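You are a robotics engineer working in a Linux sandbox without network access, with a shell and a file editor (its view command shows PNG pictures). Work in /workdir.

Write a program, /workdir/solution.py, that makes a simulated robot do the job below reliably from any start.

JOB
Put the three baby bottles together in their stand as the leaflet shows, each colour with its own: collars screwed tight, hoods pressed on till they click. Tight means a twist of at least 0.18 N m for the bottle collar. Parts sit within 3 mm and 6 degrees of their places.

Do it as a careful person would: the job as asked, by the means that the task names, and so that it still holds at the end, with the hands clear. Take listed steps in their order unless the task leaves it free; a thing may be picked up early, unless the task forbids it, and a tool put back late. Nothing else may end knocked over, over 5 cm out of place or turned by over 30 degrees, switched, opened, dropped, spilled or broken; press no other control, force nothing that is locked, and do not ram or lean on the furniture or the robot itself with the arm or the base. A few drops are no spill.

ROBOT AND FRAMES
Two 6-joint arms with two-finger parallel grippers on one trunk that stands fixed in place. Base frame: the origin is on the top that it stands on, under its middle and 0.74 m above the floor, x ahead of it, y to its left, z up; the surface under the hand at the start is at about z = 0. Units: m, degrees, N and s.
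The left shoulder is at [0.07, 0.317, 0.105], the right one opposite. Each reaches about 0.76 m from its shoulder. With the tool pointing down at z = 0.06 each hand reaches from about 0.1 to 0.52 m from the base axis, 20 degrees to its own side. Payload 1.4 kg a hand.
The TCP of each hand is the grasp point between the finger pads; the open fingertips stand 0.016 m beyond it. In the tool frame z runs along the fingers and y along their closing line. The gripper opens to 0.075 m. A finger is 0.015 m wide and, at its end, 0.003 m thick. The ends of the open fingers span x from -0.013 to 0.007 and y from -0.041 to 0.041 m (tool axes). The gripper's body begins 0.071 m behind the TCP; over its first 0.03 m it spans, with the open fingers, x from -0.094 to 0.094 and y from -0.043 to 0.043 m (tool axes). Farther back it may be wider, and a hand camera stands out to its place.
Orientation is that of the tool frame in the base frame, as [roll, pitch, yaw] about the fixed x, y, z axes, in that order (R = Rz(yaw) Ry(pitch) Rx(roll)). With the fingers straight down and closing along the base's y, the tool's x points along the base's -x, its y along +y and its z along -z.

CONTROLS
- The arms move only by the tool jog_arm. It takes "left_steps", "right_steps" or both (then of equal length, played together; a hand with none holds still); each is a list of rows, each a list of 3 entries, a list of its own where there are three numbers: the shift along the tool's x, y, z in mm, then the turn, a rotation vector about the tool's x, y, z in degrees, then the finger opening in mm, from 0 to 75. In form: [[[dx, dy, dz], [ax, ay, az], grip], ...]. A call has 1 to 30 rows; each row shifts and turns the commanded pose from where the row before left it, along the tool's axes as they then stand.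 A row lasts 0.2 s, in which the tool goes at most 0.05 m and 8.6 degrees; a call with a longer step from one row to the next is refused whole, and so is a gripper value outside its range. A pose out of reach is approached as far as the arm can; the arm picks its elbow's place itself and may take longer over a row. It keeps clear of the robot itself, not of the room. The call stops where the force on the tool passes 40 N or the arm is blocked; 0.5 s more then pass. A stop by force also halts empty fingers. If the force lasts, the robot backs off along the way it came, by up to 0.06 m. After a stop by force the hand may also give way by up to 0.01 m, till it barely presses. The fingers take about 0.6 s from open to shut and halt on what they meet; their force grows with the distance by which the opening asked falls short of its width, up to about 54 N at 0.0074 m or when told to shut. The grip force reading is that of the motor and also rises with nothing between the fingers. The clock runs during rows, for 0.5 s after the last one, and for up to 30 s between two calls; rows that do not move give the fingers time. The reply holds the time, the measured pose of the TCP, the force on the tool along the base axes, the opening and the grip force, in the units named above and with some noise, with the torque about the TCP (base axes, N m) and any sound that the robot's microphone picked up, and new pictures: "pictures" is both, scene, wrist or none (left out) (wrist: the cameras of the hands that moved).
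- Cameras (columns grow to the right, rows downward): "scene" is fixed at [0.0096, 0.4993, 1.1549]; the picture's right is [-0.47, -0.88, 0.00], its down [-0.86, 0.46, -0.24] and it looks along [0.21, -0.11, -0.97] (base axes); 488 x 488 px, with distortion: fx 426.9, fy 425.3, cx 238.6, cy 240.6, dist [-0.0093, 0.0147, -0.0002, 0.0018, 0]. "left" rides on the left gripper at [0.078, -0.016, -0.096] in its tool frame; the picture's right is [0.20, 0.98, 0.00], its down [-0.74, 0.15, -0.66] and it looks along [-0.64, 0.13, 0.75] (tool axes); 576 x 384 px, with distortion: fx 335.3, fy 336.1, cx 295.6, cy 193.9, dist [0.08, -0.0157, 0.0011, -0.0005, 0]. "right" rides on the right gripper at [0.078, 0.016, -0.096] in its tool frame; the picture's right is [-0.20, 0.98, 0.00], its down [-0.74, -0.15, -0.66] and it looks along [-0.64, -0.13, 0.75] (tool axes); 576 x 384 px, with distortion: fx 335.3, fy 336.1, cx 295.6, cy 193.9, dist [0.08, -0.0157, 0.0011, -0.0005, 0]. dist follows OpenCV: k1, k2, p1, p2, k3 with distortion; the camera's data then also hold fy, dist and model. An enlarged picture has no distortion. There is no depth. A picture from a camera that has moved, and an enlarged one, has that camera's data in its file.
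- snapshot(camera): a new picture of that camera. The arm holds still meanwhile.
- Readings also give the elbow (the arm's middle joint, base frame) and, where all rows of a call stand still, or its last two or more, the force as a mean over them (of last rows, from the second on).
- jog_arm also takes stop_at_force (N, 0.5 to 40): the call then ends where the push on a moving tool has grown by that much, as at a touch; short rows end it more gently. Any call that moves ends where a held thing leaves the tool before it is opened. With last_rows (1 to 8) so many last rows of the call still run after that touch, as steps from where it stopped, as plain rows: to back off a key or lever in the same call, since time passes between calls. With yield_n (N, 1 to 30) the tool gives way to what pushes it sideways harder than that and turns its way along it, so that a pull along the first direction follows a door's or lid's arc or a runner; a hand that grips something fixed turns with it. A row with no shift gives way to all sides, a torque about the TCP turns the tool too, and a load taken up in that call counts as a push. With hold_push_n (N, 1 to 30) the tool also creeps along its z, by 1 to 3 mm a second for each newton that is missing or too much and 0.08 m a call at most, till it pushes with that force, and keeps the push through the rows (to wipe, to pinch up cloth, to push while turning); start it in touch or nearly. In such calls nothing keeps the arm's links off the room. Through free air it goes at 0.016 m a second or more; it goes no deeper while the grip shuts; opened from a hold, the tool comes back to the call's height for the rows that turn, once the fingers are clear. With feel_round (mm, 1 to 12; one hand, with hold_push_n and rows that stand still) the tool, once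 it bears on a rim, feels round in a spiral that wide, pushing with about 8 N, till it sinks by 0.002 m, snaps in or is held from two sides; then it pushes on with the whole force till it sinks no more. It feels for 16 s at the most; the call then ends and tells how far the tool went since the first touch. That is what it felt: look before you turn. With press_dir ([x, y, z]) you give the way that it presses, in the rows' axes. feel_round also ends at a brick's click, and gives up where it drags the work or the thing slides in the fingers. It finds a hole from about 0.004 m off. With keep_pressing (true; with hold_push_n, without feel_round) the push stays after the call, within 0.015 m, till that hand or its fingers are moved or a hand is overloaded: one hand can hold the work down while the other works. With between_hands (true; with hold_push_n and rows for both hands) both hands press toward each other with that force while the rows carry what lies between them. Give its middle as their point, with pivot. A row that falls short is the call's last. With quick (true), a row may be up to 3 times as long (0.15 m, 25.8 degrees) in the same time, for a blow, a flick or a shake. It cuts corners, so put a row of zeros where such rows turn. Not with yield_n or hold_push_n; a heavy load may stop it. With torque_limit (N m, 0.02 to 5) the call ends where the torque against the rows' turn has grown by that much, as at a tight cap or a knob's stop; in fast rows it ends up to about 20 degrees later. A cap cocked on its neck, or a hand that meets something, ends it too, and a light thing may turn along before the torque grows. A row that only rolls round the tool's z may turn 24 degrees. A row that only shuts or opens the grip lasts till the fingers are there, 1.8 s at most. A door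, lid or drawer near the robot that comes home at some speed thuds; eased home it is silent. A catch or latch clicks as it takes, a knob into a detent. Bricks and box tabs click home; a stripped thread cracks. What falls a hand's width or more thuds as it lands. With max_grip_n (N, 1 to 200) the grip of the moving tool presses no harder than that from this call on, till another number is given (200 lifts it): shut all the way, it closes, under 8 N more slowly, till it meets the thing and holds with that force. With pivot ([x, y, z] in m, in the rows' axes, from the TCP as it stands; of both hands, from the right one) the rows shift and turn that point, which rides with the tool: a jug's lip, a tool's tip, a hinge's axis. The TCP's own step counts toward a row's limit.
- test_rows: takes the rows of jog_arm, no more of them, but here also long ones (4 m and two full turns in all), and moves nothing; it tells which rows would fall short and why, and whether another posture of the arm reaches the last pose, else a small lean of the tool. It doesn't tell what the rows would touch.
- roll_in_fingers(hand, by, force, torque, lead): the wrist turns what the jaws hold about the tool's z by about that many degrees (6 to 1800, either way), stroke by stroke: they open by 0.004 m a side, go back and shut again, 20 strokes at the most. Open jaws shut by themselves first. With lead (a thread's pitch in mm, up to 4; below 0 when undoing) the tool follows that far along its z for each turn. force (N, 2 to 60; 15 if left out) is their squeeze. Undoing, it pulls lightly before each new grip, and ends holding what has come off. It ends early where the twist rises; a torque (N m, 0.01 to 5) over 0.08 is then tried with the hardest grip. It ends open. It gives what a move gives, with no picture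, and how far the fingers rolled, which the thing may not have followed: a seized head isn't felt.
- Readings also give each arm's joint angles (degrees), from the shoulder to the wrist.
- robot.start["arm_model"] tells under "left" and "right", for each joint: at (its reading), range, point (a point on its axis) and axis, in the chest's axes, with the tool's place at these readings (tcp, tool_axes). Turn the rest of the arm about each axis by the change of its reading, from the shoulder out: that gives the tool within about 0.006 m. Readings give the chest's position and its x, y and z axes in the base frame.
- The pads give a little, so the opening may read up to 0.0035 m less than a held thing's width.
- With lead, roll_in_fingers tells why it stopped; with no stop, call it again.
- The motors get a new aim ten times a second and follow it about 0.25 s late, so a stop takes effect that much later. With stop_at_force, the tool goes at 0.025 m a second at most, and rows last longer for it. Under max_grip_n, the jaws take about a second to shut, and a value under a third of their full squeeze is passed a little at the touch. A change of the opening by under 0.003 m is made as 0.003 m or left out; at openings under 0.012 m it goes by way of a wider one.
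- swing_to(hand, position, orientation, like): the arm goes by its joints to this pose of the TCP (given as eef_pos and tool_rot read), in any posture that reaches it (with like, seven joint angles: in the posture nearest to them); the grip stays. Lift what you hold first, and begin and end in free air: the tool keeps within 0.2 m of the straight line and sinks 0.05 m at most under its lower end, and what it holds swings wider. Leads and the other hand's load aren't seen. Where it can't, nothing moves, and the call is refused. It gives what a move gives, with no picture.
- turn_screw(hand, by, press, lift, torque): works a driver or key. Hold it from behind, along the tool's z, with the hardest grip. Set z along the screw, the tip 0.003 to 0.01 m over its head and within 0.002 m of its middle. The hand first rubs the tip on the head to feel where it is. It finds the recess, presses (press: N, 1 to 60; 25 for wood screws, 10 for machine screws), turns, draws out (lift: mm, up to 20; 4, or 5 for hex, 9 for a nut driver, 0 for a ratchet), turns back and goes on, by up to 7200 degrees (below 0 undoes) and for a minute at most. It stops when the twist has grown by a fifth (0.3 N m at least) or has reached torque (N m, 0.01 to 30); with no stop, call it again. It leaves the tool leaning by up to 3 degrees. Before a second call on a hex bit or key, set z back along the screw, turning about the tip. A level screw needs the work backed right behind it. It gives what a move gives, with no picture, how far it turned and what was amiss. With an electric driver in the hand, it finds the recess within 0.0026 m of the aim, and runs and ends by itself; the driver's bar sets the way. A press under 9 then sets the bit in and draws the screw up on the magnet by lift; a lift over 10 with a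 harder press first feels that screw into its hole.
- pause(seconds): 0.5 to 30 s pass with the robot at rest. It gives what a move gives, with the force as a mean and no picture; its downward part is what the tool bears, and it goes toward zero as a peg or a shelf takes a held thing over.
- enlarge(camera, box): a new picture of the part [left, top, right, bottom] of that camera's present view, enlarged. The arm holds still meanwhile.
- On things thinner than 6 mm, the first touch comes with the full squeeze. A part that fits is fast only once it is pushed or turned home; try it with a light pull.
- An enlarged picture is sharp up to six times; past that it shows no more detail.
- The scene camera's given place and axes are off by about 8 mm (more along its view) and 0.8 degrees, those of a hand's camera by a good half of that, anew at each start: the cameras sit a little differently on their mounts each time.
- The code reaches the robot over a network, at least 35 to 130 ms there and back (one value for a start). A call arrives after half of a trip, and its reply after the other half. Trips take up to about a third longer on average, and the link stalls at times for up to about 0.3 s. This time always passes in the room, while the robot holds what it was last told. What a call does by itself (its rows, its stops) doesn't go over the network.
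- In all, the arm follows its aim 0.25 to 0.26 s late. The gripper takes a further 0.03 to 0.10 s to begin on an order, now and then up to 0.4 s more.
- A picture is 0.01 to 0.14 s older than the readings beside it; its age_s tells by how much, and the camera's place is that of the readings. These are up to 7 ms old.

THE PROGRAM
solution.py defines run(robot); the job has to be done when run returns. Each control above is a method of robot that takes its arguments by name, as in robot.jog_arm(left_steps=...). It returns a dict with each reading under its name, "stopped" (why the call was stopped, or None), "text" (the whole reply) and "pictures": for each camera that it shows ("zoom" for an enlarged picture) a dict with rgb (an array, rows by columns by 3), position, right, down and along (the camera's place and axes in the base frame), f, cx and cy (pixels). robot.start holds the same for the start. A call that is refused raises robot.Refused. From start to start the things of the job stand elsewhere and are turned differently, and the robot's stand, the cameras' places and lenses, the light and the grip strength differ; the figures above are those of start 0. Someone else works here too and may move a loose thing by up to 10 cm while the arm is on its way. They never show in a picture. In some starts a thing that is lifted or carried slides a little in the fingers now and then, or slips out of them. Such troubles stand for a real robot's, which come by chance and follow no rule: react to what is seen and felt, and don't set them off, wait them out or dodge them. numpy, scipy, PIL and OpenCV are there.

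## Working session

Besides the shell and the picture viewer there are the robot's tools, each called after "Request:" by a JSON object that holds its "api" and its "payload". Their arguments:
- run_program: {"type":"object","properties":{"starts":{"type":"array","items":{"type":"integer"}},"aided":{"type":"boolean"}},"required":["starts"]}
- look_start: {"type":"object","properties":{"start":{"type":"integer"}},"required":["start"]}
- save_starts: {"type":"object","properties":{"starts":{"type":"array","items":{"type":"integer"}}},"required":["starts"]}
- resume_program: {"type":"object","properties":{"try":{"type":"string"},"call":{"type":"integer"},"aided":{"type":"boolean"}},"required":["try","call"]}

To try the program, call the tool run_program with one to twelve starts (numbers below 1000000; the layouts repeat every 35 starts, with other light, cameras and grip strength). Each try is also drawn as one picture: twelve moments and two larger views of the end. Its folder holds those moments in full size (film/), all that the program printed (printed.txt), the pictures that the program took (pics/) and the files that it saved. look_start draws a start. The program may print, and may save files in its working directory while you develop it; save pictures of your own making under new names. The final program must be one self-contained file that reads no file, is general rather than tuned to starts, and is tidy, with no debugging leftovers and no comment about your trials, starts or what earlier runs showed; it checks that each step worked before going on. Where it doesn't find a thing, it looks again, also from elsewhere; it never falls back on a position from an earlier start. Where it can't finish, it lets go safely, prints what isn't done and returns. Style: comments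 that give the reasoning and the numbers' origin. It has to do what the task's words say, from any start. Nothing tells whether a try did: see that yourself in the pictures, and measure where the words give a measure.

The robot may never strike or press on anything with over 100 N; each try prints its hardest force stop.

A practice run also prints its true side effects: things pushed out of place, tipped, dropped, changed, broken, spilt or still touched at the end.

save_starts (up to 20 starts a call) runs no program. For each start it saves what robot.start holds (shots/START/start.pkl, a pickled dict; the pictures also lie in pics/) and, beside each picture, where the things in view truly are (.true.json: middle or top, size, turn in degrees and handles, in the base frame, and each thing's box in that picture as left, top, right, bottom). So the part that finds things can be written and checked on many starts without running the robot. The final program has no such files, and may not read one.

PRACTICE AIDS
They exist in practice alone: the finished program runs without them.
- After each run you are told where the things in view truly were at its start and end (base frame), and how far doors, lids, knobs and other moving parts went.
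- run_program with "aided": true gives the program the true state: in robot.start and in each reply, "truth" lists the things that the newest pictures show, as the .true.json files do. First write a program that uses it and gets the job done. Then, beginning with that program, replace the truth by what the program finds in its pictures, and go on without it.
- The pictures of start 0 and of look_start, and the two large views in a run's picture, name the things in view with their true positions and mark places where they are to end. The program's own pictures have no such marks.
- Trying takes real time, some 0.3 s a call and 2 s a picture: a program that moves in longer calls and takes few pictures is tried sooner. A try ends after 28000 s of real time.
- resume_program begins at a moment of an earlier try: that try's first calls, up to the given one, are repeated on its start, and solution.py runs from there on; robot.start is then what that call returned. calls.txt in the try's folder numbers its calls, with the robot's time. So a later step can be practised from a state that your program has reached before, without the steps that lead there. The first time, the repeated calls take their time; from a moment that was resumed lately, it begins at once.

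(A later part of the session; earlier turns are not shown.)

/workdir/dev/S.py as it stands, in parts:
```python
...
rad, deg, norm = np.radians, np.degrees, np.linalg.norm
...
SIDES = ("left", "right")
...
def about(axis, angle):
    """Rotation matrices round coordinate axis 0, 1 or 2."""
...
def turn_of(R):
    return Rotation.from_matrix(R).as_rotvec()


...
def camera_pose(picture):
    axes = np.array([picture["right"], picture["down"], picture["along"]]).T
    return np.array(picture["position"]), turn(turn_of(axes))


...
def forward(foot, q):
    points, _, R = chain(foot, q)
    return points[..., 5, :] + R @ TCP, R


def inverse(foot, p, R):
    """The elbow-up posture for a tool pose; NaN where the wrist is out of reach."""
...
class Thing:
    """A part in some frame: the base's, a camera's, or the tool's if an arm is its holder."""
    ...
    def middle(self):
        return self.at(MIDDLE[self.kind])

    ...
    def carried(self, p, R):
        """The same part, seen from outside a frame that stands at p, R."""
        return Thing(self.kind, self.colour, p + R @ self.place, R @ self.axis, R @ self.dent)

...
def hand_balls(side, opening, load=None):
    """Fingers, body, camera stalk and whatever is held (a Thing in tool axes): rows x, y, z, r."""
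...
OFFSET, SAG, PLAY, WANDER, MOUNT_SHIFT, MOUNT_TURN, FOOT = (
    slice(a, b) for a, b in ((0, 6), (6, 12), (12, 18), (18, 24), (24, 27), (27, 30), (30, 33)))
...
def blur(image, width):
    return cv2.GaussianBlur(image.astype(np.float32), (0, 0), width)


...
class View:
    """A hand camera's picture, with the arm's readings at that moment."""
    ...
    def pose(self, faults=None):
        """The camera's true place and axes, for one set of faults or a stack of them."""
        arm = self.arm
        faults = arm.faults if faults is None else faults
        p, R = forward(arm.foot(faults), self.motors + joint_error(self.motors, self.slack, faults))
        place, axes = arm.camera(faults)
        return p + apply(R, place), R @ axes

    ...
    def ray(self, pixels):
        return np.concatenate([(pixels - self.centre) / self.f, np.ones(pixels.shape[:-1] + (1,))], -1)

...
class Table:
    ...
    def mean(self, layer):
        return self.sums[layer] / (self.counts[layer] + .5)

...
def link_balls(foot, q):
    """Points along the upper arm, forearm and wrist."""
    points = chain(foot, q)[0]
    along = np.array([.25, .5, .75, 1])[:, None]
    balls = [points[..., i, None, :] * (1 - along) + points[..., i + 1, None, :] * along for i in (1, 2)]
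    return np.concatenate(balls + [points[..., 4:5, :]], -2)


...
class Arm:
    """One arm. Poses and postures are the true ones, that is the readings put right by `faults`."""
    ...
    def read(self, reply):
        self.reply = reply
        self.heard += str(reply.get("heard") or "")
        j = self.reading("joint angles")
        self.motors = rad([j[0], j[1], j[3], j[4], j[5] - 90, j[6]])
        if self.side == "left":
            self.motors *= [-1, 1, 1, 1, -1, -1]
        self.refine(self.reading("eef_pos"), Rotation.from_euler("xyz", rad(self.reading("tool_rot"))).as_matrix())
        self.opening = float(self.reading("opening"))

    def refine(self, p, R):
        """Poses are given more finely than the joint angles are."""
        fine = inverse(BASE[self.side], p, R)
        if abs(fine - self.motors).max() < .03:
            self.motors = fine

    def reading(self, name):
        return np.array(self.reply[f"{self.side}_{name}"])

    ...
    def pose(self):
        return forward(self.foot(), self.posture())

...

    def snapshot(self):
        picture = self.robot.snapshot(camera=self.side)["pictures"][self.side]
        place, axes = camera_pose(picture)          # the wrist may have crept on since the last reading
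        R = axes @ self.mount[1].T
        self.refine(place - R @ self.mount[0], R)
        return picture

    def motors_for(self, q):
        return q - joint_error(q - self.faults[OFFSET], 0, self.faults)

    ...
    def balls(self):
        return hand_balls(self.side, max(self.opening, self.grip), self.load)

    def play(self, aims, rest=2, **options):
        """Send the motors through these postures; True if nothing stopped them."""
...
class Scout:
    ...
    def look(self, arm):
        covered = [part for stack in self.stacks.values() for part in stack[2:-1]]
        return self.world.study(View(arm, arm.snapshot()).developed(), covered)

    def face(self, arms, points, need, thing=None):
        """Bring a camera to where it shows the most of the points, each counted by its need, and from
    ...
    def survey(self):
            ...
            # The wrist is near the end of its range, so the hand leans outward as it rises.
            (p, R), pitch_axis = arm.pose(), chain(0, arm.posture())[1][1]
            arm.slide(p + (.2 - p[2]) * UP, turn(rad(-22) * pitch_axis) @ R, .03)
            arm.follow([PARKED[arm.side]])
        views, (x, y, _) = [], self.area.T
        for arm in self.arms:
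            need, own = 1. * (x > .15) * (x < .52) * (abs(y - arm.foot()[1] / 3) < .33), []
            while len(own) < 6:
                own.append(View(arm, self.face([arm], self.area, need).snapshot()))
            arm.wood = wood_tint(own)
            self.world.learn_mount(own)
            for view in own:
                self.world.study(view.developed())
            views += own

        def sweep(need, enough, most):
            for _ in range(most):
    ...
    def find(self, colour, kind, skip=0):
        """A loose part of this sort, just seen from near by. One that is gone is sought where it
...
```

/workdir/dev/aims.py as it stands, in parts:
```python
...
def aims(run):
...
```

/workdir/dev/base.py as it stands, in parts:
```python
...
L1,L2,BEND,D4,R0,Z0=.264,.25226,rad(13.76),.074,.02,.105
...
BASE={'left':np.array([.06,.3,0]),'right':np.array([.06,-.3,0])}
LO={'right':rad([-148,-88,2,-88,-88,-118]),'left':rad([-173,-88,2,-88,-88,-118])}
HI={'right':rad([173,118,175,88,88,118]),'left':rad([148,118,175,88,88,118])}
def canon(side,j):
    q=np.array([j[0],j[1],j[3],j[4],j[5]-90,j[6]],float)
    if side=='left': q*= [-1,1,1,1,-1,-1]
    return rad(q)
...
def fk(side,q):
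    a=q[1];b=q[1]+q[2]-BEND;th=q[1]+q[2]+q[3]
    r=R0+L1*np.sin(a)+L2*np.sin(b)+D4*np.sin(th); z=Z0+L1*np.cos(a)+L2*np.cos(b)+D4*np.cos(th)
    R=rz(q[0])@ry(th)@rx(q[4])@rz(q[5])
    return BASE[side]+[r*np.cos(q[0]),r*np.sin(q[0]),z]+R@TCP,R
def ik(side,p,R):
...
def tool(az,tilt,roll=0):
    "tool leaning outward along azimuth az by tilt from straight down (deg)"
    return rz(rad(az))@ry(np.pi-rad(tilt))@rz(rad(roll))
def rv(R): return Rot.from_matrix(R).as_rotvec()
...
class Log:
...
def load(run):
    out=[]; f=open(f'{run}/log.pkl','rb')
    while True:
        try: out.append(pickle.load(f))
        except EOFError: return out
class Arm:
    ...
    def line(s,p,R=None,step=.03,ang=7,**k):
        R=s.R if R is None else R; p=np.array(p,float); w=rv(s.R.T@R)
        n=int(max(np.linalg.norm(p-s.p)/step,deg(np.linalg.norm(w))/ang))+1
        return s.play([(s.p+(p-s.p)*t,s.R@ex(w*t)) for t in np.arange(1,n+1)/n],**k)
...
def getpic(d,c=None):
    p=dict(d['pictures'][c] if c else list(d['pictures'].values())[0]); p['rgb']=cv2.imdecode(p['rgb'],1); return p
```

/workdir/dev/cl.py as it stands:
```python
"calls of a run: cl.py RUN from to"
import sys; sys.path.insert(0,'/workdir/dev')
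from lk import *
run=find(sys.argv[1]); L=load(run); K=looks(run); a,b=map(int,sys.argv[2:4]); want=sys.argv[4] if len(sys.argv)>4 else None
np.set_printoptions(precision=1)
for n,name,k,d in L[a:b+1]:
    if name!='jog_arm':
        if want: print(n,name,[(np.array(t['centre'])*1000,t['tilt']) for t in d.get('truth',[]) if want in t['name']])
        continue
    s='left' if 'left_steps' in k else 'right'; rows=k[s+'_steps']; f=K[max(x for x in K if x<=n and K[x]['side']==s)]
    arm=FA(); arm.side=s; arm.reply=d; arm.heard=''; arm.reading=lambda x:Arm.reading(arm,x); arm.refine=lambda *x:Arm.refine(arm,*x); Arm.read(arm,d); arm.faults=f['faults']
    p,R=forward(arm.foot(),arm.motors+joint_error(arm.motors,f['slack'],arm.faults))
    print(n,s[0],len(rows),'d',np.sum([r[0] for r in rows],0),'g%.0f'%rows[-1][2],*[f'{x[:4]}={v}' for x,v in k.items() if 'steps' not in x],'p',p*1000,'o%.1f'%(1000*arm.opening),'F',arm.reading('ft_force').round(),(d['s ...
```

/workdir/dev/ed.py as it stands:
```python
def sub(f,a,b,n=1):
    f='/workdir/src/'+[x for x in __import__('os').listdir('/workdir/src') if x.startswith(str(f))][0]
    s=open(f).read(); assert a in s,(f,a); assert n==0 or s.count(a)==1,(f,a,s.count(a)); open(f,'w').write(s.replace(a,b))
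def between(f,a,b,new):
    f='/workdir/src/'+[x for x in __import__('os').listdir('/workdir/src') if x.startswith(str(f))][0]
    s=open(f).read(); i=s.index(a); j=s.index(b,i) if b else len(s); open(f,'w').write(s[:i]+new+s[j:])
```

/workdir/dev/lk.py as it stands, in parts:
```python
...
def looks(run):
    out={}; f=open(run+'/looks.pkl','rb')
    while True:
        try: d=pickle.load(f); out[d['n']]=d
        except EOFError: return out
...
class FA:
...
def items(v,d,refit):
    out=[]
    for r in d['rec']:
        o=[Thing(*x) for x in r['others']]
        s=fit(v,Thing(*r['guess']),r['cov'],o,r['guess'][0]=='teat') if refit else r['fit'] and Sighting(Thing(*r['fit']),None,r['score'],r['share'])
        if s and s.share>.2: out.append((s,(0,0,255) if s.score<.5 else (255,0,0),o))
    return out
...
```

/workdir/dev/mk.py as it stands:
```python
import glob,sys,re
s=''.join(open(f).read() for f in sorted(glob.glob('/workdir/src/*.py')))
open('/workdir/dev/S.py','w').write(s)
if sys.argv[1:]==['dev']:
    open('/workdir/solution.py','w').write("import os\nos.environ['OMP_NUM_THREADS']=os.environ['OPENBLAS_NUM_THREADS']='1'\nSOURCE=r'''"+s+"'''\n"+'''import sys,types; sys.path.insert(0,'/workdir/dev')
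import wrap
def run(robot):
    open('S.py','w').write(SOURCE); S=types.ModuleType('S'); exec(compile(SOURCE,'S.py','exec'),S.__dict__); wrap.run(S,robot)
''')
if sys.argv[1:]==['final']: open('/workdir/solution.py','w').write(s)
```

View /workdir/v/a.png

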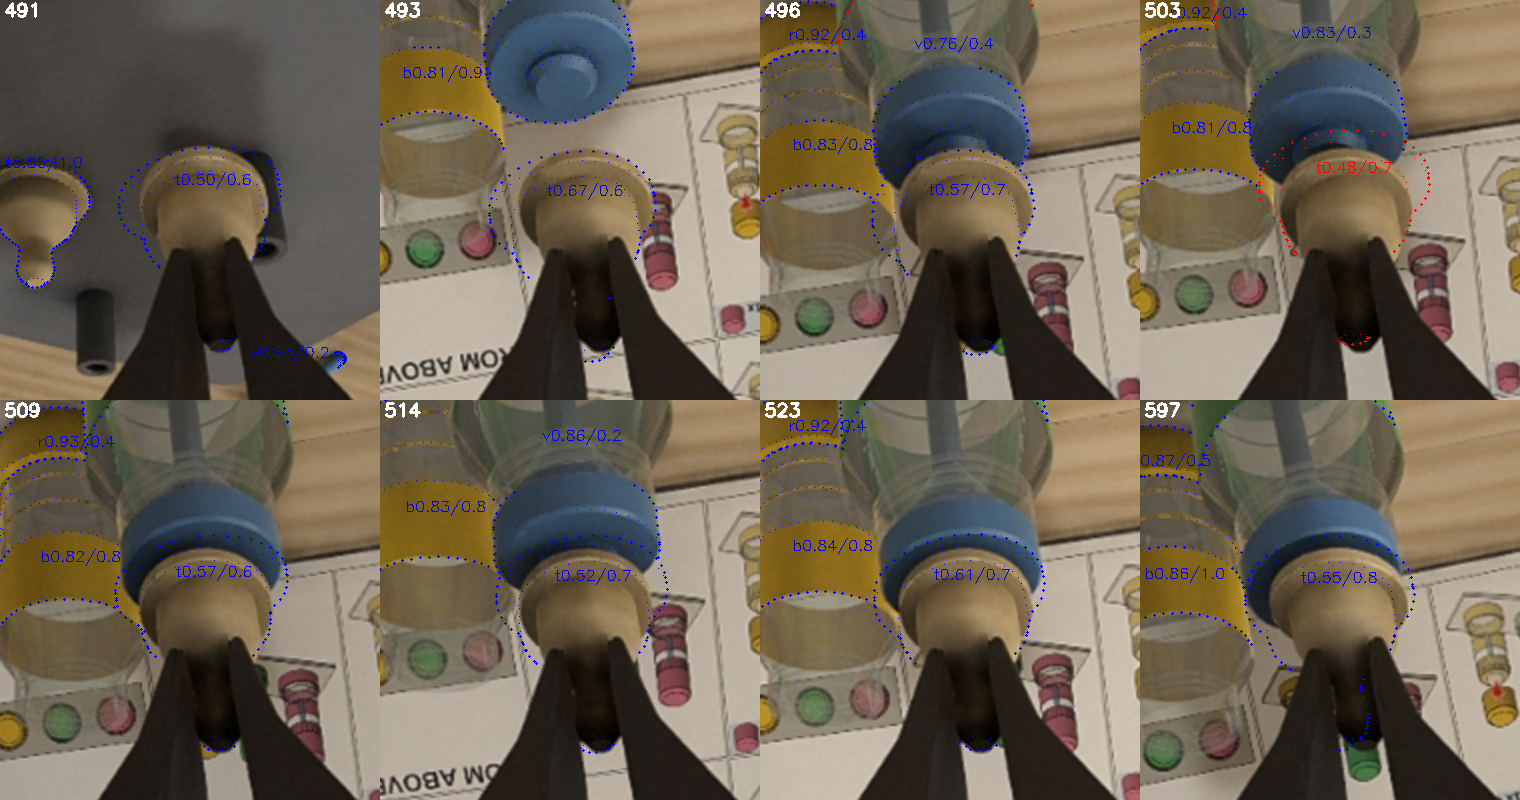

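```bash
cd /workdir; cat > /tmp/a.py <<'E'
import sys; sys.path.insert(0,'/workdir/dev')
from aims import *
PP=[aims(find(run)) for run in ('019_start1','019_start2','019_start3','019_start5')]
pickle.dump(PP,open('/tmp/PP.pkl','wb'))
B=[-3,-1.5,-.8,-.4,-.2,0,.2,.5,1,3]
print(B)
for j in range(6):
    X=[];C=[]
    for P in PP:
      for side in SIDES:
        Q=[p for p in P if p['side']==side]
        for a,b in zip(Q,Q[1:]):
            if a['cut'] or b['cut'] or abs(b['aim1']-b['aim0']).max()>rad(4) or abs(b['F']).max()>5 or abs(a['F']).max()>5: continue
            s=np.sign(a['m1'][j]-a['m0'][j])
            if abs(a['m1'][j]-a['m0'][j])>rad(.3) and len(a['way'])<8: X.append((s*(b['aim1']-b['aim0'])[j],s*(b['m1']-b['m0'])[j]))
        C+=[((p['m1']-p['m0'])[j],(p['m2']-p['m1'])[j]) for p in Q if 'm2' in p]
    X=deg(np.array(X)); C=deg(np.array(C)); e=X[:,1]-X[:,0]
    print(j,' '.join(f'{100*e[m].mean():4.0f}±{100*e[m].std():2.0f}' if (m:=(X[:,0]>a)&(X[:,0]<=b)).sum()>2 else '   -   ' for a,b in zip(B,B[1:])),'| creep',*[f'{100*(C[m,1]*np.sign(C[m,0])).mean():.0f}±{100*(C[m,1]*np.sign(C[m,0])).std():.0f}' for m in (abs(C[:,0])<.5,(abs(C[:,0])>.5)&(abs(C[:,0])<5),abs(C[:,0])>5)])
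E
python3 /tmp/a.py 2>&1 | tail -8
```

```text
[-3, -1.5, -0.8, -0.4, -0.2, 0, 0.2, 0.5, 1, 3]
0    -      22±31  -12±35   -5±22    2±19   -0±16    5±20   -1±23    2±20 | creep 0±21 0±29 -2±26
1    -      14±40    9±26   10±12    6±20    1±21    4±22   11±70   -2±24 | creep 2±23 3±29 -1±29
2   22±16   31±37    5±30    9±26    6±23    3±34    8±25    5±112    3±55 | creep 2±31 5±38 -6±44
3  117±18  103±31   53±20   31±12   19±21    9±27    7±26    5±47    2±31 | creep -0±16 1±20 3±26
4    -      88±26   39±18   23±19    9±14    6±20    4±27    4±27   -1±28 | creep -1±13 2±12 3±12
5    -      78±41   37±31   24±12   16±19    3±15   -1±29  -16±17  -14±10 | creep 1±21 3±32 3±31
```

```bash
cd /workdir; cat > /tmp/a.py <<'E'
import sys; sys.path.insert(0,'/workdir/dev')
from aims import *
PP=pickle.load(open('/tmp/PP.pkl','rb'))
for P in PP:
  for side in SIDES:
    C=deg(np.array([p['m2']-p['m1'] for p in P if 'm2' in p and p['side']==side]))
    print(side,len(C),'med',np.median(C,0),'mad',np.median(abs(C-np.median(C,0)),0),'p95',np.percentile(abs(C),95,axis=0))
L=load(find('019_start3'))
for n in range(600,640):
    d=L[n][3]
    if L[n][1]=='jog_arm': print(n,d['time_s'],d['left_eef_pos'],d['left_tool_rot'],d['left_joint angles'],d['right_eef_pos'])
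    else: p=d['pictures']['left']; print(n,p['position'],p['along'],p['age_s'])
    if n>612: break
E
python3 /tmp/a.py 2>&1 | tail -28
```

```text
left 32 med [-0.   -0.15  0.33 -0.15 -0.    0.06] mad [0.04 0.1  0.19 0.12 0.05 0.03] p95 [0.41 0.32 0.61 0.32 0.14 0.45]
right 117 med [ 0.05  0.03 -0.05 -0.01  0.03  0.11] mad [0.07 0.16 0.15 0.09 0.04 0.08] p95 [0.45 0.54 0.92 0.53 0.13 0.64]
left 132 med [-0.08 -0.18  0.18  0.09 -0.04 -0.07] mad [0.12 0.18 0.15 0.1  0.08 0.11] p95 [0.45 0.59 0.95 0.39 0.25 0.54]
right 21 med [ 0.1   0.05 -0.04  0.13  0.1   0.08] mad [0.04 0.18 0.27 0.2  0.06 0.06] p95 [0.63 0.45 0.89 0.53 0.21 0.52]
left 238 med [-0.06 -0.21  0.31 -0.1  -0.04  0.  ] mad [0.08 0.09 0.12 0.09 0.06 0.07] p95 [0.55 0.48 0.83 0.53 0.42 0.38]
right 10 med [-0.18  0.02  0.12  0.15 -0.17 -0.3 ] mad [0.1  0.11 0.18 0.16 0.08 0.22] p95 [0.77 0.29 0.51 0.73 0.37 1.3 ]
left 27 med [ 0.   -0.08  0.12  0.01  0.03  0.02] mad [0.05 0.09 0.17 0.1  0.05 0.08] p95 [0.28 0.67 1.38 0.57 0.12 0.32]
right 163 med [-0.05  0.02  0.02 -0.05 -0.02 -0.  ] mad [0.07 0.08 0.11 0.09 0.05 0.07] p95 [0.78 0.46 0.55 0.35 0.15 0.9 ]
600 820.3 [0.4453, 0.2936, 0.1832] [173.8, 38.7, 174.1] [3.1, -0.4, 0.0, 97.8, 43.8, 94.4, -2.2] [0.1062, -0.4465, 0.2029]
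601 821.3 [0.4408, 0.2949, 0.1809] [173.9, 37.2, 174.2] [3.0, -0.1, 0.0, 97.3, 45.4, 94.4, -2.2] [0.1062, -0.4465, 0.2029]
602 822.3 [0.4406, 0.2954, 0.1815] [173.8, 37.2, 174.1] [2.9, -0.2, 0.0, 97.2, 45.6, 94.4, -2.4] [0.1062, -0.4465, 0.2029]
603 823.3 [0.4397, 0.2955, 0.1808] [173.8, 37.0, 174.1] [2.8, -0.3, 0.0, 97.4, 45.6, 94.3, -2.4] [0.1062, -0.4465, 0.2029]
604 [0.32 0.28 0.21] [ 0.97  0.12 -0.2 ] 0.029
605 824.7 [0.4361, 0.2941, 0.1817] [174.3, 43.7, 174.0] [2.7, -6.6, 0.0, 106.3, 36.4, 93.4, -2.4] [0.1062, -0.4465, 0.2029]
606 825.6 [0.4379, 0.2938, 0.1841] [174.5, 44.6, 174.0] [2.6, -6.9, 0.0, 106.5, 35.6, 93.2, -2.4] [0.1062, -0.4465, 0.2029]
607 [0.31 0.28 0.19] [ 0.99  0.1  -0.07] 0.041
608 827.2 [0.4448, 0.2971, 0.1838] [-174.4, 39.8, -179.8] [-2.4, -1.1, 0.0, 98.7, 42.7, 83.0, -1.7] [0.1062, -0.4465, 0.2029]
609 828.2 [0.4418, 0.296, 0.1815] [-173.7, 38.6, -179.1] [-2.4, -0.8, 0.0, 98.5, 43.9, 82.7, -1.2] [0.1062, -0.4465, 0.2029]
610 [0.32 0.29 0.21] [ 0.98  0.07 -0.2 ] 0.044
611 829.4 [0.441, 0.2891, 0.1805] [-174.3, 38.6, 179.7] [-1.1, -1.0, 0.0, 98.9, 43.7, 83.4, -1.1] [0.1062, -0.4465, 0.2029]
612 830.4 [0.442, 0.2843, 0.1809] [-175.8, 39.3, 178.3] [0.3, -1.3, 0.0, 99.3, 42.9, 84.9, -1.1] [0.1062, -0.4465, 0.2029]
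613 831.4 [0.4425, 0.2794, 0.1801] [-177.2, 39.5, 177.0] [1.6, -1.5, 0.0, 99.7, 42.3, 86.3, -1.1] [0.1062, -0.4465, 0.2029]
```

```bash
cd /workdir; cat > /tmp/a.py <<'E'
import sys; sys.path.insert(0,'/workdir/dev')
from aims import *
from base import canon
for run in ('019_start3','019_start5'):
  L=load(find(run))
  for s in SIDES:
    A=[];M=[]
    for i,(n,name,k,d) in enumerate(L):
        if name=='snapshot' or (name=='jog_arm' and s+'_steps' not in k): continue
        qj=canon(s,d[s+'_joint angles']); p=np.array(d[s+'_eef_pos']); R=Rotation.from_euler('xyz',rad(d[s+'_tool_rot'])).as_matrix()
        pj,Rj=forward(BASE[s],qj); A.append(np.r_[1000*(p-pj),deg(turn_of(R@Rj.T))])
        pic=d['pictures'].get(s) or (i+1<len(L) and L[i+1][3]['pictures'].get(s))
        if pic:
            c,ax=camera_pose(pic); M.append(np.r_[1000*R.T@(c-p),deg(turn_of(R.T@ax)),1000*Rj.T@(c-pj),deg(turn_of(Rj.T@ax))])
    A=np.array(A); M=np.array(M)
    print(run,s,'pose-FK',np.median(A,0),A.std(0)); print('  mount',np.median(M,0)[:6],'start',(M[0]-np.median(M,0))[:6],'\n  sd by pose',1.48*np.median(abs(M-np.median(M,0)),0)[:6],'by joints',1.48*np.median(abs(M-np.median(M,0)),0)[6:])
np.set_printoptions(precision=8); print({k:v for k,v in pic.items() if k!='rgb'} if pic else '')
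E
python3 /tmp/a.py 2>&1 | tail -28
```

```text
019_start3 left pose-FK [-0.02 -0.02  0.02  0.    0.   -0.  ] [0.19 0.21 0.27 0.04 0.06 0.05]
  mount [ 78.82 -16.77 -94.66 -34.46 -27.95  74.69] start [-1.06 -0.11  0.05 -0.01  0.06 -0.04] 
  sd by pose [0.68 0.34 0.29 0.06 0.07 0.05] by joints [0.65 0.28 0.33 0.07 0.06 0.06]
019_start3 right pose-FK [-0.03  0.05  0.03  0.04 -0.01 -0.01] [0.24 0.2  0.2  0.05 0.03 0.03]
  mount [ 81.84  15.66 -94.36 -29.5  -36.2   96.76] start [ 0.95  0.74  0.69 -0.18 -0.    0.02] 
  sd by pose [0.71 0.25 0.4  0.11 0.04 0.05] by joints [0.88 0.38 0.57 0.14 0.04 0.02]
019_start5 left pose-FK [ 0.    0.01  0.02 -0.02 -0.01 -0.  ] [0.26 0.25 0.33 0.05 0.04 0.05]
  mount [ 78.75 -15.78 -95.51 -34.38 -27.94  74.73] start [-0.35  0.25  0.56 -0.06 -0.01  0.  ] 
  sd by pose [1.   0.62 0.75 0.08 0.05 0.03] by joints [1.14 0.78 0.82 0.05 0.06 0.05]
019_start5 right pose-FK [-0.02 -0.03  0.04 -0.    0.   -0.  ] [0.19 0.21 0.25 0.05 0.06 0.05]
  mount [ 77.47  15.87 -96.14 -29.52 -36.22  96.84] start [-0.32  0.1  -0.2  -0.07  0.04 -0.03] 
  sd by pose [0.44 0.63 0.28 0.06 0.07 0.04] by joints [0.48 0.57 0.34 0.07 0.06 0.05]
```

```bash
cd /workdir; python3 - <<'E'
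import sys; sys.path.insert(0,'/workdir/dev')
from ed import *
between(45,"        self.refine(self.reading","    def reading(","""        # The pose is given more finely than the joint angles are.
        fine = inverse(BASE[self.side], self.reading("eef_pos"),
                       Rotation.from_euler("xyz", rad(self.reading("tool_rot"))).as_matrix())
        if abs(fine - self.motors).max() < .003:
            self.motors = fine
        self.opening = float(self.reading("opening"))

""")
between(45,"    def snapshot","    def motors_for",'''    def snapshot(self):
        return View(self, self.robot.snapshot(camera=self.side)["pictures"][self.side])

''')
sub(50,"View(arm, arm.snapshot())","arm.snapshot()",0)
sub(50,"View(arm, self.face([arm], self.area, need).snapshot())","self.face([arm], self.area, need).snapshot()")
E
python3 dev/mk.py; sed -i '/elif name==.snapshot.:/,+2d' dev/aims.py; sed -i "s/; arm.refine=lambda \*x:Arm.refine(arm,\*x)//" dev/cl.py; cat > /tmp/a.py <<'E'
import sys; sys.path.insert(0,'/workdir/dev')
from aims import *
PP=[aims(find(run)) for run in ('019_start1','019_start2','019_start3','019_start5')]
pickle.dump(PP,open('/tmp/PP.pkl','wb'))
B=[-4,-2,-1.2,-.8,-.4,-.2,0,.2,.5,1,3]
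print(B)
for j in range(6):
    X=[]
    for P in PP:
      for side in SIDES:
        Q=[p for p in P if p['side']==side]
        for a,b in zip(Q,Q[1:]):
            if a['cut'] or b['cut'] or abs(b['aim1']-b['aim0']).max()>rad(6) or abs(b['F']).max()>5 or abs(a['F']).max()>5 or len(b['k'])>1: continue
            s=np.sign(a['m1'][j]-a['m0'][j])
            if abs(a['m1'][j]-a['m0'][j])>rad(.3) and len(a['way'])<8: X.append((s*(b['aim1']-b['aim0'])[j],s*(b['m1']-b['m0'])[j]))
    X=deg(np.array(X)); e=X[:,1]-X[:,0]
    print(j,' '.join(f'{100*np.median(e[m]):4.0f}±{148*np.median(abs(e[m]-np.median(e[m]))):2.0f}' if (m:=(X[:,0]>a)&(X[:,0]<=b)).sum()>2 else '   -   ' for a,b in zip(B,B[1:])))
print('lag while sure')
for j in range(6):
    o=[]
    for P in PP:
        X=np.array([(np.sign((p['m1']-p['m0'])[j]),deg(p['aim1']-p['m1'])[j]) for p in P if p['sure'] and not p['cut'] and abs((p['m1']-p['m0'])[j])>rad(.5) and abs(p['F']).max()<5 and (len(p['way'])<8 or p['n']<100)])
        o.append(' '.join(f'{100*np.median(X[X[:,0]==s,1]):4.0f}±{100*X[X[:,0]==s,1].std():2.0f}' for s in (-1,1)))
    print(j,' | '.join(o))
E
python3 /tmp/a.py 2>&1 | tail -18
```

```text
[-4, -2, -1.2, -0.8, -0.4, -0.2, 0, 0.2, 0.5, 1, 3]
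0    -      20±25    -      -0±24   -3±18    2±14    2±15    3±17    1±12    2±17
1    -      30±28   35±22    5±17   13±13   10±11   -2±14    3±14   13±22    3±19
2   40±30   50±17   17±22    8±31   15±24    9±18    4±20    9±20    9±20    4±31
3   97±56  113±32   81±23   51±18   34±12   17±11    8±19   11±27    4±25    2±26
4    -      87±19    -      43±15   23±13    9± 7    2±17   -4±24    7±30    1±33
5    -     118± 3   93± 4   45±10   26± 8   14±10    1±14    6±23   -5±17   -0±10
lag while sure
0    5±19   15±17 |   -1±27    4±23 |  -14±26    6±33 |   -1±30   -7±29
1   -7±32   15±89 |   -6±25   37±32 |  -17±22   17±28 |    3±42   26±55
2  -29±241   -4±110 |  -45±52   -8±56 |  -25±44    9±30 |  -32±90   -5±72
3  -42±55   53±111 |  -41±50   48±35 |  -80±41   55±38 |  -47±63   42±58
4  -40±22   49±29 |  -42±24   57±29 |  -53±27   35±35 |  -43±28   45±26
5  -39±26   76±34 |  -45±78   54±41 |  -55±49   54±60 |  -26±62   52±65
```

```bash
cd /workdir; cat > /tmp/a.py <<'E'
import sys; sys.path.insert(0,'/workdir/dev')
from aims import *
PP=pickle.load(open('/tmp/PP.pkl','rb'))
print('still calls: change of read pose')
X=[np.r_[1000*(forward(0,p['m1'])[0]-forward(0,p['m0'])[0]),deg(p['m1']-p['m0'])] for P in PP for a,p in zip(P,P[1:]) if abs(p['way']-p['aim0']).max()<1e-6 and not a['cut'] and p['k'][p['side']+'_steps'][0][2]>1 and abs(a['F']).max()<3]
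print(np.array(X)[:12])
for run,P in zip(('019_start1','019_start2','019_start3','019_start5'),PP):
    K=looks(find(run)); M={p['n']+1:p['m1'] for p in P}; D=[];D2=[]
    ns=[n for n in sorted(K) if n in M]
    for a,b in zip(ns,ns[1:]):
        A,B=K[a],K[b]
        if A['side']!=B['side'] or abs(M[a]-M[b]).max()>rad(3): continue
        def where(d,m,r):
            arm=FA(); arm.side=d['side']; arm.faults=A['faults']; arm.mount=A['mount']; v=View.__new__(View); v.arm=arm; v.motors=m; v.slack=0*m
            return Thing(*r['fit']).carried(*v.pose()).middle(),v.pose()[1]
        for r in A['rec']:
            for q in B['rec']:
                if r['guess'][:2]==q['guess'][:2] and r['res'] and q['res'] and min(r['score'],q['score'])>.8 and min(r['share'],q['share'])>.7 and not r['held'] and norm(r['fit'][2])<.25:
                    (x,R),(y,_)=where(A,M[a],r),where(B,M[b],q)
                    if norm(x-y)<.01: D.append((x-y)@R*1000); D2.append((where(A,A['motors'],r)[0]-where(B,B['motors'],q)[0])@R*1000)
    if D: print(run,len(K),len(D),'by readings',np.std(D,0),'by camera place',np.std(D2,0))
E
python3 /tmp/a.py 2>&1 | tail -18
```

```text
still calls: change of read pose
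[[ 0.4   0.1   0.3  -0.01  0.01  0.01 -0.    0.16 -0.56]
 [ 0.37 -0.56  0.24  0.04  0.07 -0.12 -0.07  0.1  -0.01]
 [ 3.    0.8   0.9  -0.07  0.04 -0.2  -0.5  -0.07 -0.03]
 [-0.4   1.3  -1.2   0.35  0.48 -0.03  0.1   0.11  0.27]
 [-1.2   0.2  -2.3   0.19  0.01  0.36 -0.13  0.17  0.01]
 [-0.    0.    0.   -0.02  0.   -0.    0.03 -0.04 -0.12]
 [-0.2   0.7  -0.6   0.28 -0.02  0.14 -0.1   0.02 -0.08]
 [ 0.3   1.2   0.5  -0.06 -0.09  0.01 -0.14  0.19 -0.74]
 [ 0.7   0.1  -0.6   0.09 -0.03  0.53 -1.    0.08  0.07]
 [ 0.1  -0.9  -0.6  -0.29  0.14  0.03 -0.07 -0.18 -0.04]
 [ 0.    0.3  -0.8   0.05 -0.07  0.26 -0.25  0.03  0.23]
 [ 0.1  -0.5  -1.   -0.09  0.23 -0.35  0.52 -0.17 -0.09]]
019_start3 263 5 by readings [0.39 1.07 0.2 ] by camera place [0.42 0.81 0.23]
```

```bash
cd /workdir; cat > solution.py <<'E'
import sys; sys.path.insert(0,'/workdir/dev')
import numpy as np, pickle
from base import *
import S
def run(robot):
    r=Log(robot); a=Arm(r,'right'); rng=np.random.default_rng(1)
    a.line([.40,-.38,.16],tool(0,15),still=2)
    for i in range(6): a.play([],still=1); r.snapshot(camera='right')
    for i in range(4): r.pause(seconds=1); r.snapshot(camera='right')
    for i in range(12): a.play([(a.p+[0,.0005,0],a.R)]); r.snapshot(camera='right')
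    for i in range(12): a.play([(a.p+[0,-.0005,0],a.R)],still=3); r.snapshot(camera='right')
    for i in range(10): a.play([(a.p+[.001,0,0],a.R)],still=1); r.snapshot(camera='right')
    a.line([.35,-.2,.2],tool(20,15),still=2)
    out=[]
    while len(out)<900:
        p=np.array([rng.uniform(-.02,.25),rng.uniform(-.55,.15),rng.uniform(.01,.1)])
        R=S.about(2,rng.uniform(0,6.28))@S.about(1,np.pi-rng.uniform(0,1.))@S.about(2,rng.uniform(0,6.28))
        q=ik('right',p,R)
        if q is None or (np.minimum(q-LO['right'],HI['right']-q)<.05).any() or abs(R[2,1])>.5: continue
        q0=ik('right',a.p,a.R); P=[fk('right',q0+(q-q0)*t) for t in np.linspace(0,1,9)]
        rows=[[(1000*R0.T@(p1-p0)).tolist(),deg(rv(R0.T@R1)).tolist(),60] for (p0,R0),(p1,R1) in zip(P,P[1:])]
        try: t=robot.test_rows(right_steps=rows)['text']
        except robot.Refused as e: t='refused '+str(e)
        out.append((q,q0,t))
    pickle.dump(out,open('guard.pkl','wb'))
E
```

```text
(no output)
```

Request:
{"api": "run_program", "payload": {"starts": [1], "aided": true}}

```text
start 1: the program ran to its end; ended at 124 s after 990 calls; force stops 0; side effects: none; picture: runs/020_start1/film.png
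truly, at the start (base frame, m): bottle stand middle [0.311, -0.221, 0.016], turned -153.0 degrees; bottle teat middle [0.202, 0.136, 0.023], turned 79.0 degrees; baby bottle middle [0.455, 0.182, 0.063], turned 14.0 degrees; bottle vent middle [0.325, -0.038, 0.017], turned -119.0 degrees; bottle teat middle [0.392, 0.021, 0.027], turned 151.0 degrees; baby bottle middle [0.206, 0.277, 0.026], turned 4.0 degrees; bottle vent middle [0.465, 0.014, 0.02], turned -56.0 degrees; bottle teat middle [0.53, -0.002, 0.027], turned -52.0 degrees; bottle collar middle [0.48, -0.435, 0.022], turned -71.0 degrees; teat hood middle [0.375, -0.646, 0.032], turned 25.0 degrees; bottle collar middle [0.276, -0.575, 0.022], turned 8.0 degrees; teat hood middle [0.449, -0.54, 0.032], turned 101.0 degrees; bottle collar middle [0.4, -0.426, 0.021], turned -10.0 degrees; teat hood middle [0.185, -0.662, 0.028], turned 166.0 degrees; drying board middle [0.375, 0.085, 0.022], turned -90.0 degrees; yellow towel middle [0.284, 0.496, 0.015], its own corners [[0.179, 0.369, 0.001], [0.37, 0.378, 0.002], [0.381, 0.619, 0.001], [0.188, 0.613, 0.001]], 33% lying open
truly, at the end (base frame, m): bottle stand middle [0.311, -0.221, 0.016], turned -153.0 degrees; baby bottle middle [0.315, 0.039, 0.063], turned -84.0 degrees; bottle teat middle [0.202, 0.136, 0.023], turned 79.0 degrees; baby bottle middle [0.455, 0.182, 0.063], turned 14.0 degrees; bottle vent middle [0.325, -0.038, 0.017], turned -119.0 degrees; bottle teat middle [0.392, 0.021, 0.027], turned 151.0 degrees; baby bottle middle [0.206, 0.277, 0.026], turned 4.0 degrees; bottle vent middle [0.465, 0.014, 0.02], turned -56.0 degrees; bottle teat middle [0.53, -0.002, 0.027], turned -52.0 degrees; bottle collar middle [0.48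, -0.435, 0.022], turned -71.0 degrees; teat hood middle [0.375, -0.646, 0.032], turned 25.0 degrees; bottle collar middle [0.276, -0.575, 0.022], turned 8.0 degrees; teat hood middle [0.449, -0.54, 0.032], turned 101.0 degrees; bottle collar middle [0.4, -0.426, 0.021], turned -10.0 degrees; teat hood middle [0.185, -0.662, 0.028], turned 166.0 degrees; drying board middle [0.375, 0.085, 0.022], turned -90.0 degrees
```

```bash
cd /workdir; cat > /tmp/a.py <<'E'
import sys; sys.path.insert(0,'/workdir/dev')
from aims import *
from base import canon
L=load(find('020_start1')); ref=None
for n,name,k,d in L[1:]:
    if name!='snapshot': last=d; continue
    pic=getpic(d); g=cv2.cvtColor(pic['rgb'],cv2.COLOR_RGB2GRAY).astype(np.float32)[20:130,200:400]
    p=np.array(last['right_eef_pos']); R=Rotation.from_euler('xyz',rad(last['right_tool_rot'])).as_matrix(); c,ax=camera_pose(pic)
    if ref is None: ref=g; p0=p; R0=R; mt=R.T@(c-p),R.T@ax; c0=c; ray=ax@[(300-pic['cx'])/pic['f'],(75-pic['cy'])/pic['f'],1]; X=c-ray*c[2]/ray[2]
    w=np.eye(2,3,dtype=np.float32); cv2.findTransformECC(blur(ref,1),blur(g,1),w,cv2.MOTION_EUCLIDEAN,(3,50,1e-5)); sh=w@[100,55,1]-[100,55]
    def pr(c,ax): v=(X-c)@ax; return v[:2]/v[2]*pic['f']+[pic['cx']-300,pic['cy']-75]
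    if n%4==3 or n<14 or 1: print(n,*[' '.join(f'{x:5.1f}' for x in v)+' |' for v in (1000*(p-p0),sh,pr(p+R@mt[0],R@mt[1]),pr(c,ax))])
G=pickle.load(open(find('020_start1')+'/guard.pkl','rb'))
import re,collections
print(collections.Counter(re.sub(r'[-\d.]+','#',t)[:130] for q,q0,t in G).most_common(8))
E
python3 /tmp/a.py 2>&1 | tail -58
```

```text
3   0.0   0.0   0.0 |  -0.0   0.0 |  -0.0  -0.0 |  -0.0   0.0 |
5   0.0   0.0   0.0 |  -0.0   0.0 |  -0.0  -0.0 |  -0.0   0.0 |
7   0.0   0.0   0.0 |  -0.1   0.1 |  -0.0  -0.0 |  -0.0   0.0 |
9  -0.1   0.0   0.0 |  -0.1   0.1 |   0.0   0.1 |  -0.0   0.0 |
11  -0.1   0.0   0.0 |  -0.1   0.1 |   0.0   0.1 |  -0.0   0.1 |
13  -0.1   0.0   0.0 |  -0.1   0.1 |   0.0   0.1 |  -0.0   0.1 |
15  -0.1   0.1   0.0 |  -0.1   0.1 |  -0.1   0.1 |  -0.1   0.0 |
17  -0.1   0.1   0.0 |  -0.1   0.1 |  -0.1   0.1 |  -0.1   0.1 |
19  -0.2   0.1   0.0 |  -0.1   0.0 |  -0.1   0.2 |  -0.1  -0.0 |
21  -0.2   0.1   0.0 |  -0.2   0.0 |  -0.1   0.2 |  -0.1  -0.1 |
23  -0.1   0.5   0.0 |  -0.2   0.0 |  -0.8  -0.1 |  -0.9  -0.0 |
25   0.1   0.5   0.1 |  -0.2   0.0 |  -0.8  -0.4 |  -0.9   0.0 |
27   0.0   0.9  -0.9 |  -0.3   0.4 |  -1.4   0.6 |  -1.3   0.3 |
29   0.0   1.3  -0.9 |  -0.7   0.4 |  -1.9   0.7 |  -2.3   0.7 |
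31   0.1   1.8  -0.8 |  -1.7   0.8 |  -2.6   0.7 |  -2.6   1.0 |
33   0.2   2.1  -0.8 |  -2.2   0.6 |  -3.2   0.7 |  -3.1   0.9 |
35   0.2   2.4  -0.7 |  -2.7   0.5 |  -3.5   0.7 |  -3.5   0.9 |
37   0.3   2.8  -0.7 |  -3.3   0.4 |  -4.2   0.7 |  -4.1   0.7 |
39   0.3   3.2  -0.7 |  -3.9   0.3 |  -4.7   0.8 |  -4.7   0.8 |
41   0.2   4.1  -0.6 |  -5.3   0.4 |  -6.0   1.1 |  -6.0   1.1 |
43   0.4   4.5  -0.7 |  -5.9   0.3 |  -6.6   1.0 |  -6.6   1.1 |
45   0.4   4.8  -0.8 |  -6.5   0.2 |  -7.0   1.2 |  -7.0   1.0 |
47   0.4   4.8  -0.8 |  -6.6   0.1 |  -7.0   1.2 |  -7.3   1.1 |
49   0.4   4.8  -0.8 |  -6.7   0.0 |  -7.0   1.2 |  -7.3   1.0 |
51   0.3   4.6  -0.7 |  -6.8  -0.0 |  -6.6   1.2 |  -6.9   1.0 |
53   0.2   3.9  -0.6 |  -6.8  -0.2 |  -5.8   1.0 |  -6.1   0.6 |
55   0.1   3.5  -0.5 |  -6.8  -0.6 |  -5.2   0.6 |  -5.3   0.3 |
57   0.2   3.5  -0.4 |  -6.8  -0.8 |  -5.2   0.4 |  -5.2   0.0 |
59   0.3   2.3  -0.3 |  -5.7  -1.0 |  -3.5  -0.1 |  -3.5  -0.2 |
61   0.3   2.3  -0.3 |  -5.7  -1.1 |  -3.5  -0.1 |  -3.5  -0.3 |
63   0.3   2.2  -0.2 |  -5.6  -1.3 |  -3.5  -0.6 |  -3.5  -0.5 |
65   0.1   1.2   0.2 |  -4.0  -1.4 |  -2.0  -1.0 |  -1.9  -0.6 |
67   0.2   1.0   0.1 |  -3.6  -1.6 |  -1.8  -1.1 |  -1.6  -0.7 |
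69   0.2   0.9   0.2 |  -3.5  -1.7 |  -1.7  -1.2 |  -1.4  -0.9 |
71   0.8   0.0   0.1 |  -2.4  -2.7 |  -0.6  -2.0 |  -0.5  -2.1 |
73   1.4   0.1   0.2 |  -2.5  -3.7 |  -1.0  -3.0 |  -0.7  -3.1 |
75   3.4  -0.5   0.2 |  -2.8  -6.6 |  -0.5  -5.8 |  -0.8  -5.6 |
77   4.9  -0.5   0.6 |  -3.0  -9.1 |  -1.0  -8.0 |  -1.2  -8.1 |
79   5.4   0.0   0.0 |  -3.0  -8.4 |  -1.7  -7.6 |  -1.9  -7.2 |
81   6.9  -0.2   0.3 |  -3.1 -10.9 |  -1.9  -9.9 |  -1.8  -9.9 |
83   8.2   0.3   0.3 |  -3.3 -13.1 |  -3.1 -11.5 |  -2.7 -11.6 |
85   8.2   0.0  -0.2 |  -3.4 -12.4 |  -2.6 -10.8 |  -2.3 -10.9 |
87  10.8  -0.5   0.4 |  -3.4 -16.4 |  -2.8 -15.0 |  -2.5 -14.9 |
89  12.5  -1.3   0.6 |  -3.3 -19.2 |  -1.9 -17.8 |  -2.3 -17.6 |
[('every row is in reach', 551), ("right hand would fall short: row # (row #: the arm would meet the robot's body; short by # m and # degrees; no clear posture reach", 150), ("right hand would fall short: row #, # (row #: the arm would meet the robot's body; short by # m and # degrees; no clear posture re", 145), ("right hand would fall short: row #, #, # (row #: the arm would meet the robot's body; short by # m and # degrees; no clear posture", 43), ("right hand would fall short: row #, #, #, # (row #: the arm would meet the robot's body; short by # m and # degrees; no clear post", 5), ("right hand would fall short: row #, #, # (row #: the arm would meet the robot's body; short by # m and # degrees; another posture ", 3), ("right hand would fall short: row #, # (row #: the arm would meet the robot's body; short by # m and # degrees; another posture of ", 2), ("right hand would fall short: row # (row #: the arm would meet the robot's body; short by # m and # degrees; another posture of the", 1)]
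```

```bash
cd /workdir; cat > /tmp/a.py <<'E'
import sys; sys.path.insert(0,'/workdir/dev')
from lk import *
import re
from scipy.optimize import differential_evolution
G=pickle.load(open(find('020_start1')+'/guard.pkl','rb'))
Q=np.array([g[0] for g in G]); bad=np.array(['short' in t and '8' in t.split('(')[0] for *_,t in G]); print(bad.sum(),[t for *_,t in G if 'short' in t][0])
p,R=forward(BASE['right'],Q); balls=hand_balls('right',.06); H=p[:,None]+balls[:,:3]@R.swapaxes(1,2); r=balls[:,3]
im=np.full((760,1200,3),255,np.uint8)
for k,pt in enumerate((p,p+R@[-.044,0,-.09])):
  for x,b in zip(pt,bad): cv2.circle(im,(int(200+k*600+x[0]*1000),int(180-x[1]*1000)),3,(0,0,255) if b else (0,160,0),-1)
  for y in (0,-.3): cv2.drawMarker(im,(200+k*600+60*(y<0),int(180-y*1000)),(0,0,0))
cv2.imwrite('v/a.png',im)
for run in ('019_start1','019_start2','019_start3','019_start5'):
    K=looks(find(run))
    for s in SIDES: print(deg(K[max(n for n in K if K[n]['side']==s)]['faults'][PLAY]))
E
python3 /tmp/a.py 2>&1 | tail -58
```

```text
348 right hand would fall short: row 6, 7, 8 (row 6: the arm would meet the robot's body; short by 0.013 m and 10.0 degrees; no clear posture reaches the last pose from here)
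[ 0.11 -0.02 -0.01  0.01  0.03  0.  ]
[ 0.08  0.    0.02 -0.01  0.02  0.04]
[ 0.14 -0.02  0.02 -0.01  0.01  0.  ]
[0.11 0.01 0.02 0.02 0.05 0.02]
[0.11 0.03 0.   0.01 0.04 0.04]
[0.22 0.02 0.08 0.02 0.01 0.06]
[ 0.11  0.07 -0.04  0.02  0.02  0.03]
[ 0.08  0.03 -0.01  0.02  0.03  0.01]
```

View /workdir/v/a.png

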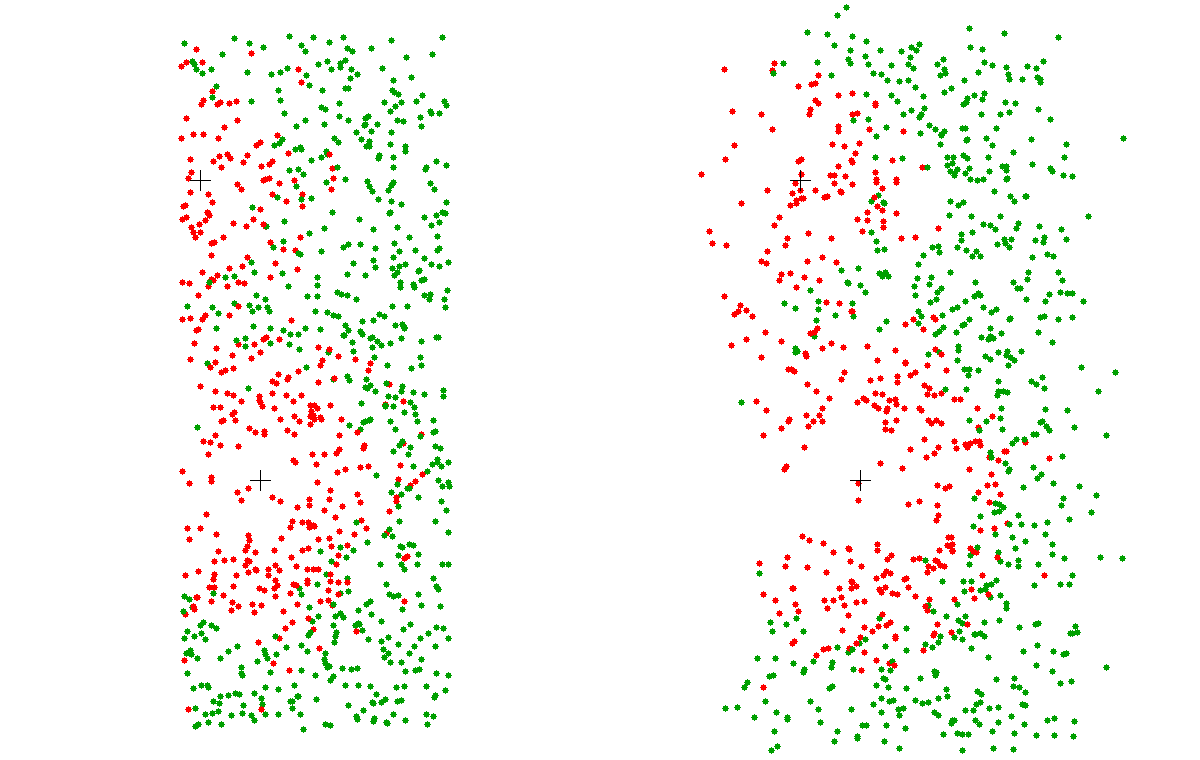

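```bash
cd /workdir; cat > /tmp/a.py <<'E'
import sys; sys.path.insert(0,'/workdir/dev')
from lk import *
from scipy.optimize import differential_evolution
G=pickle.load(open(find('020_start1')+'/guard.pkl','rb'))
Q=np.array([g[0] for g in G]); bad=np.array(['short' in t and '8' in t.split('(')[0] for *_,t in G])
F=BASE['right']; p,R=forward(F,Q); balls=hand_balls('right',.06); H=p[:,None]+balls[:,:3]@R.swapaxes(1,2); r=balls[:,3]
Lk=link_balls(F,Q); A=np.concatenate([H,Lk[:,4:]],1); ra=np.r_[r,[.035]*5]
pole=(np.hypot(A[...,0],A[...,1])-ra).min(1); own=norm(H[...,:2]-F[:2],axis=-1); up=(norm(H[:,:,None]-Lk[:,None,:3],axis=-1).min(2)-r).min(1)
def gaps(x):
    return np.stack([pole-x[0],(np.hypot(own,np.maximum(H[...,2]-x[2],0))-r).min(1)-x[1],up-x[3],
      (np.sqrt((H[...,0]-x[4])**2+(H[...,2]-x[5])**2+np.maximum(abs(H[...,1])-x[7],0)**2)-r).min(1)-x[6]])
def cost(x): g=gaps(x).min(0)*np.where(bad,1,-1); return np.log1p(np.exp(np.clip(g/.002,-30,4))).sum()
o=differential_evolution(cost,[(0,.1),(.02,.1),(0,.2),(0,.08),(-.1,.06),(-.05,.1),(0,.08),(.1,.5)],maxiter=60,popsize=10,seed=0,polish=False)
g=gaps(o.x); print(o.x*1000,o.fun,[(int((g.argmin(0)[bad]==k).sum())) for k in range(4)]); g=g.min(0)
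print('bad with gap',np.sort(g[bad])[-14:]*1000,'good with gap',np.sort(g[~bad])[:14]*1000)
i=np.argsort(-g*bad)[:5]; print(p[i],deg(Q[i]).round())
E
time python3 /tmp/a.py 2>&1 | tail -58
```

```text
[ 22.43  79.4   69.48  37.91 -31.82  44.6   17.51 370.22] 266.0836618252624 [93, 206, 24, 25]
bad with gap [14.33 14.35 15.5  15.79 16.18 17.84 17.96 21.04 21.32 22.58 24.4  24.61 24.99 26.39] good with gap [-49.07 -45.04 -37.59 -37.   -34.12 -33.62 -30.45 -25.92 -24.62 -20.67 -19.   -18.19 -17.18 -15.36]
[[ 0.03 -0.11  0.02]
 [ 0.02 -0.17  0.1 ]
 [ 0.09 -0.49  0.02]
 [ 0.11 -0.45  0.02]
 [ 0.16 -0.18  0.01]] [[  75.   23.  119.   70.  -18.   46.]
 [ 121.  -12.  124.   83.   -4.  -69.]
 [-111.  -31.  157.   40.  -49.  -89.]
 [-101.  -17.  147.   51.  -17.   49.]
 [  76.  -15.  147.   50.   10.  -53.]]
real	0m5.870s
user	0m5.780s
sys	0m0.076s
```

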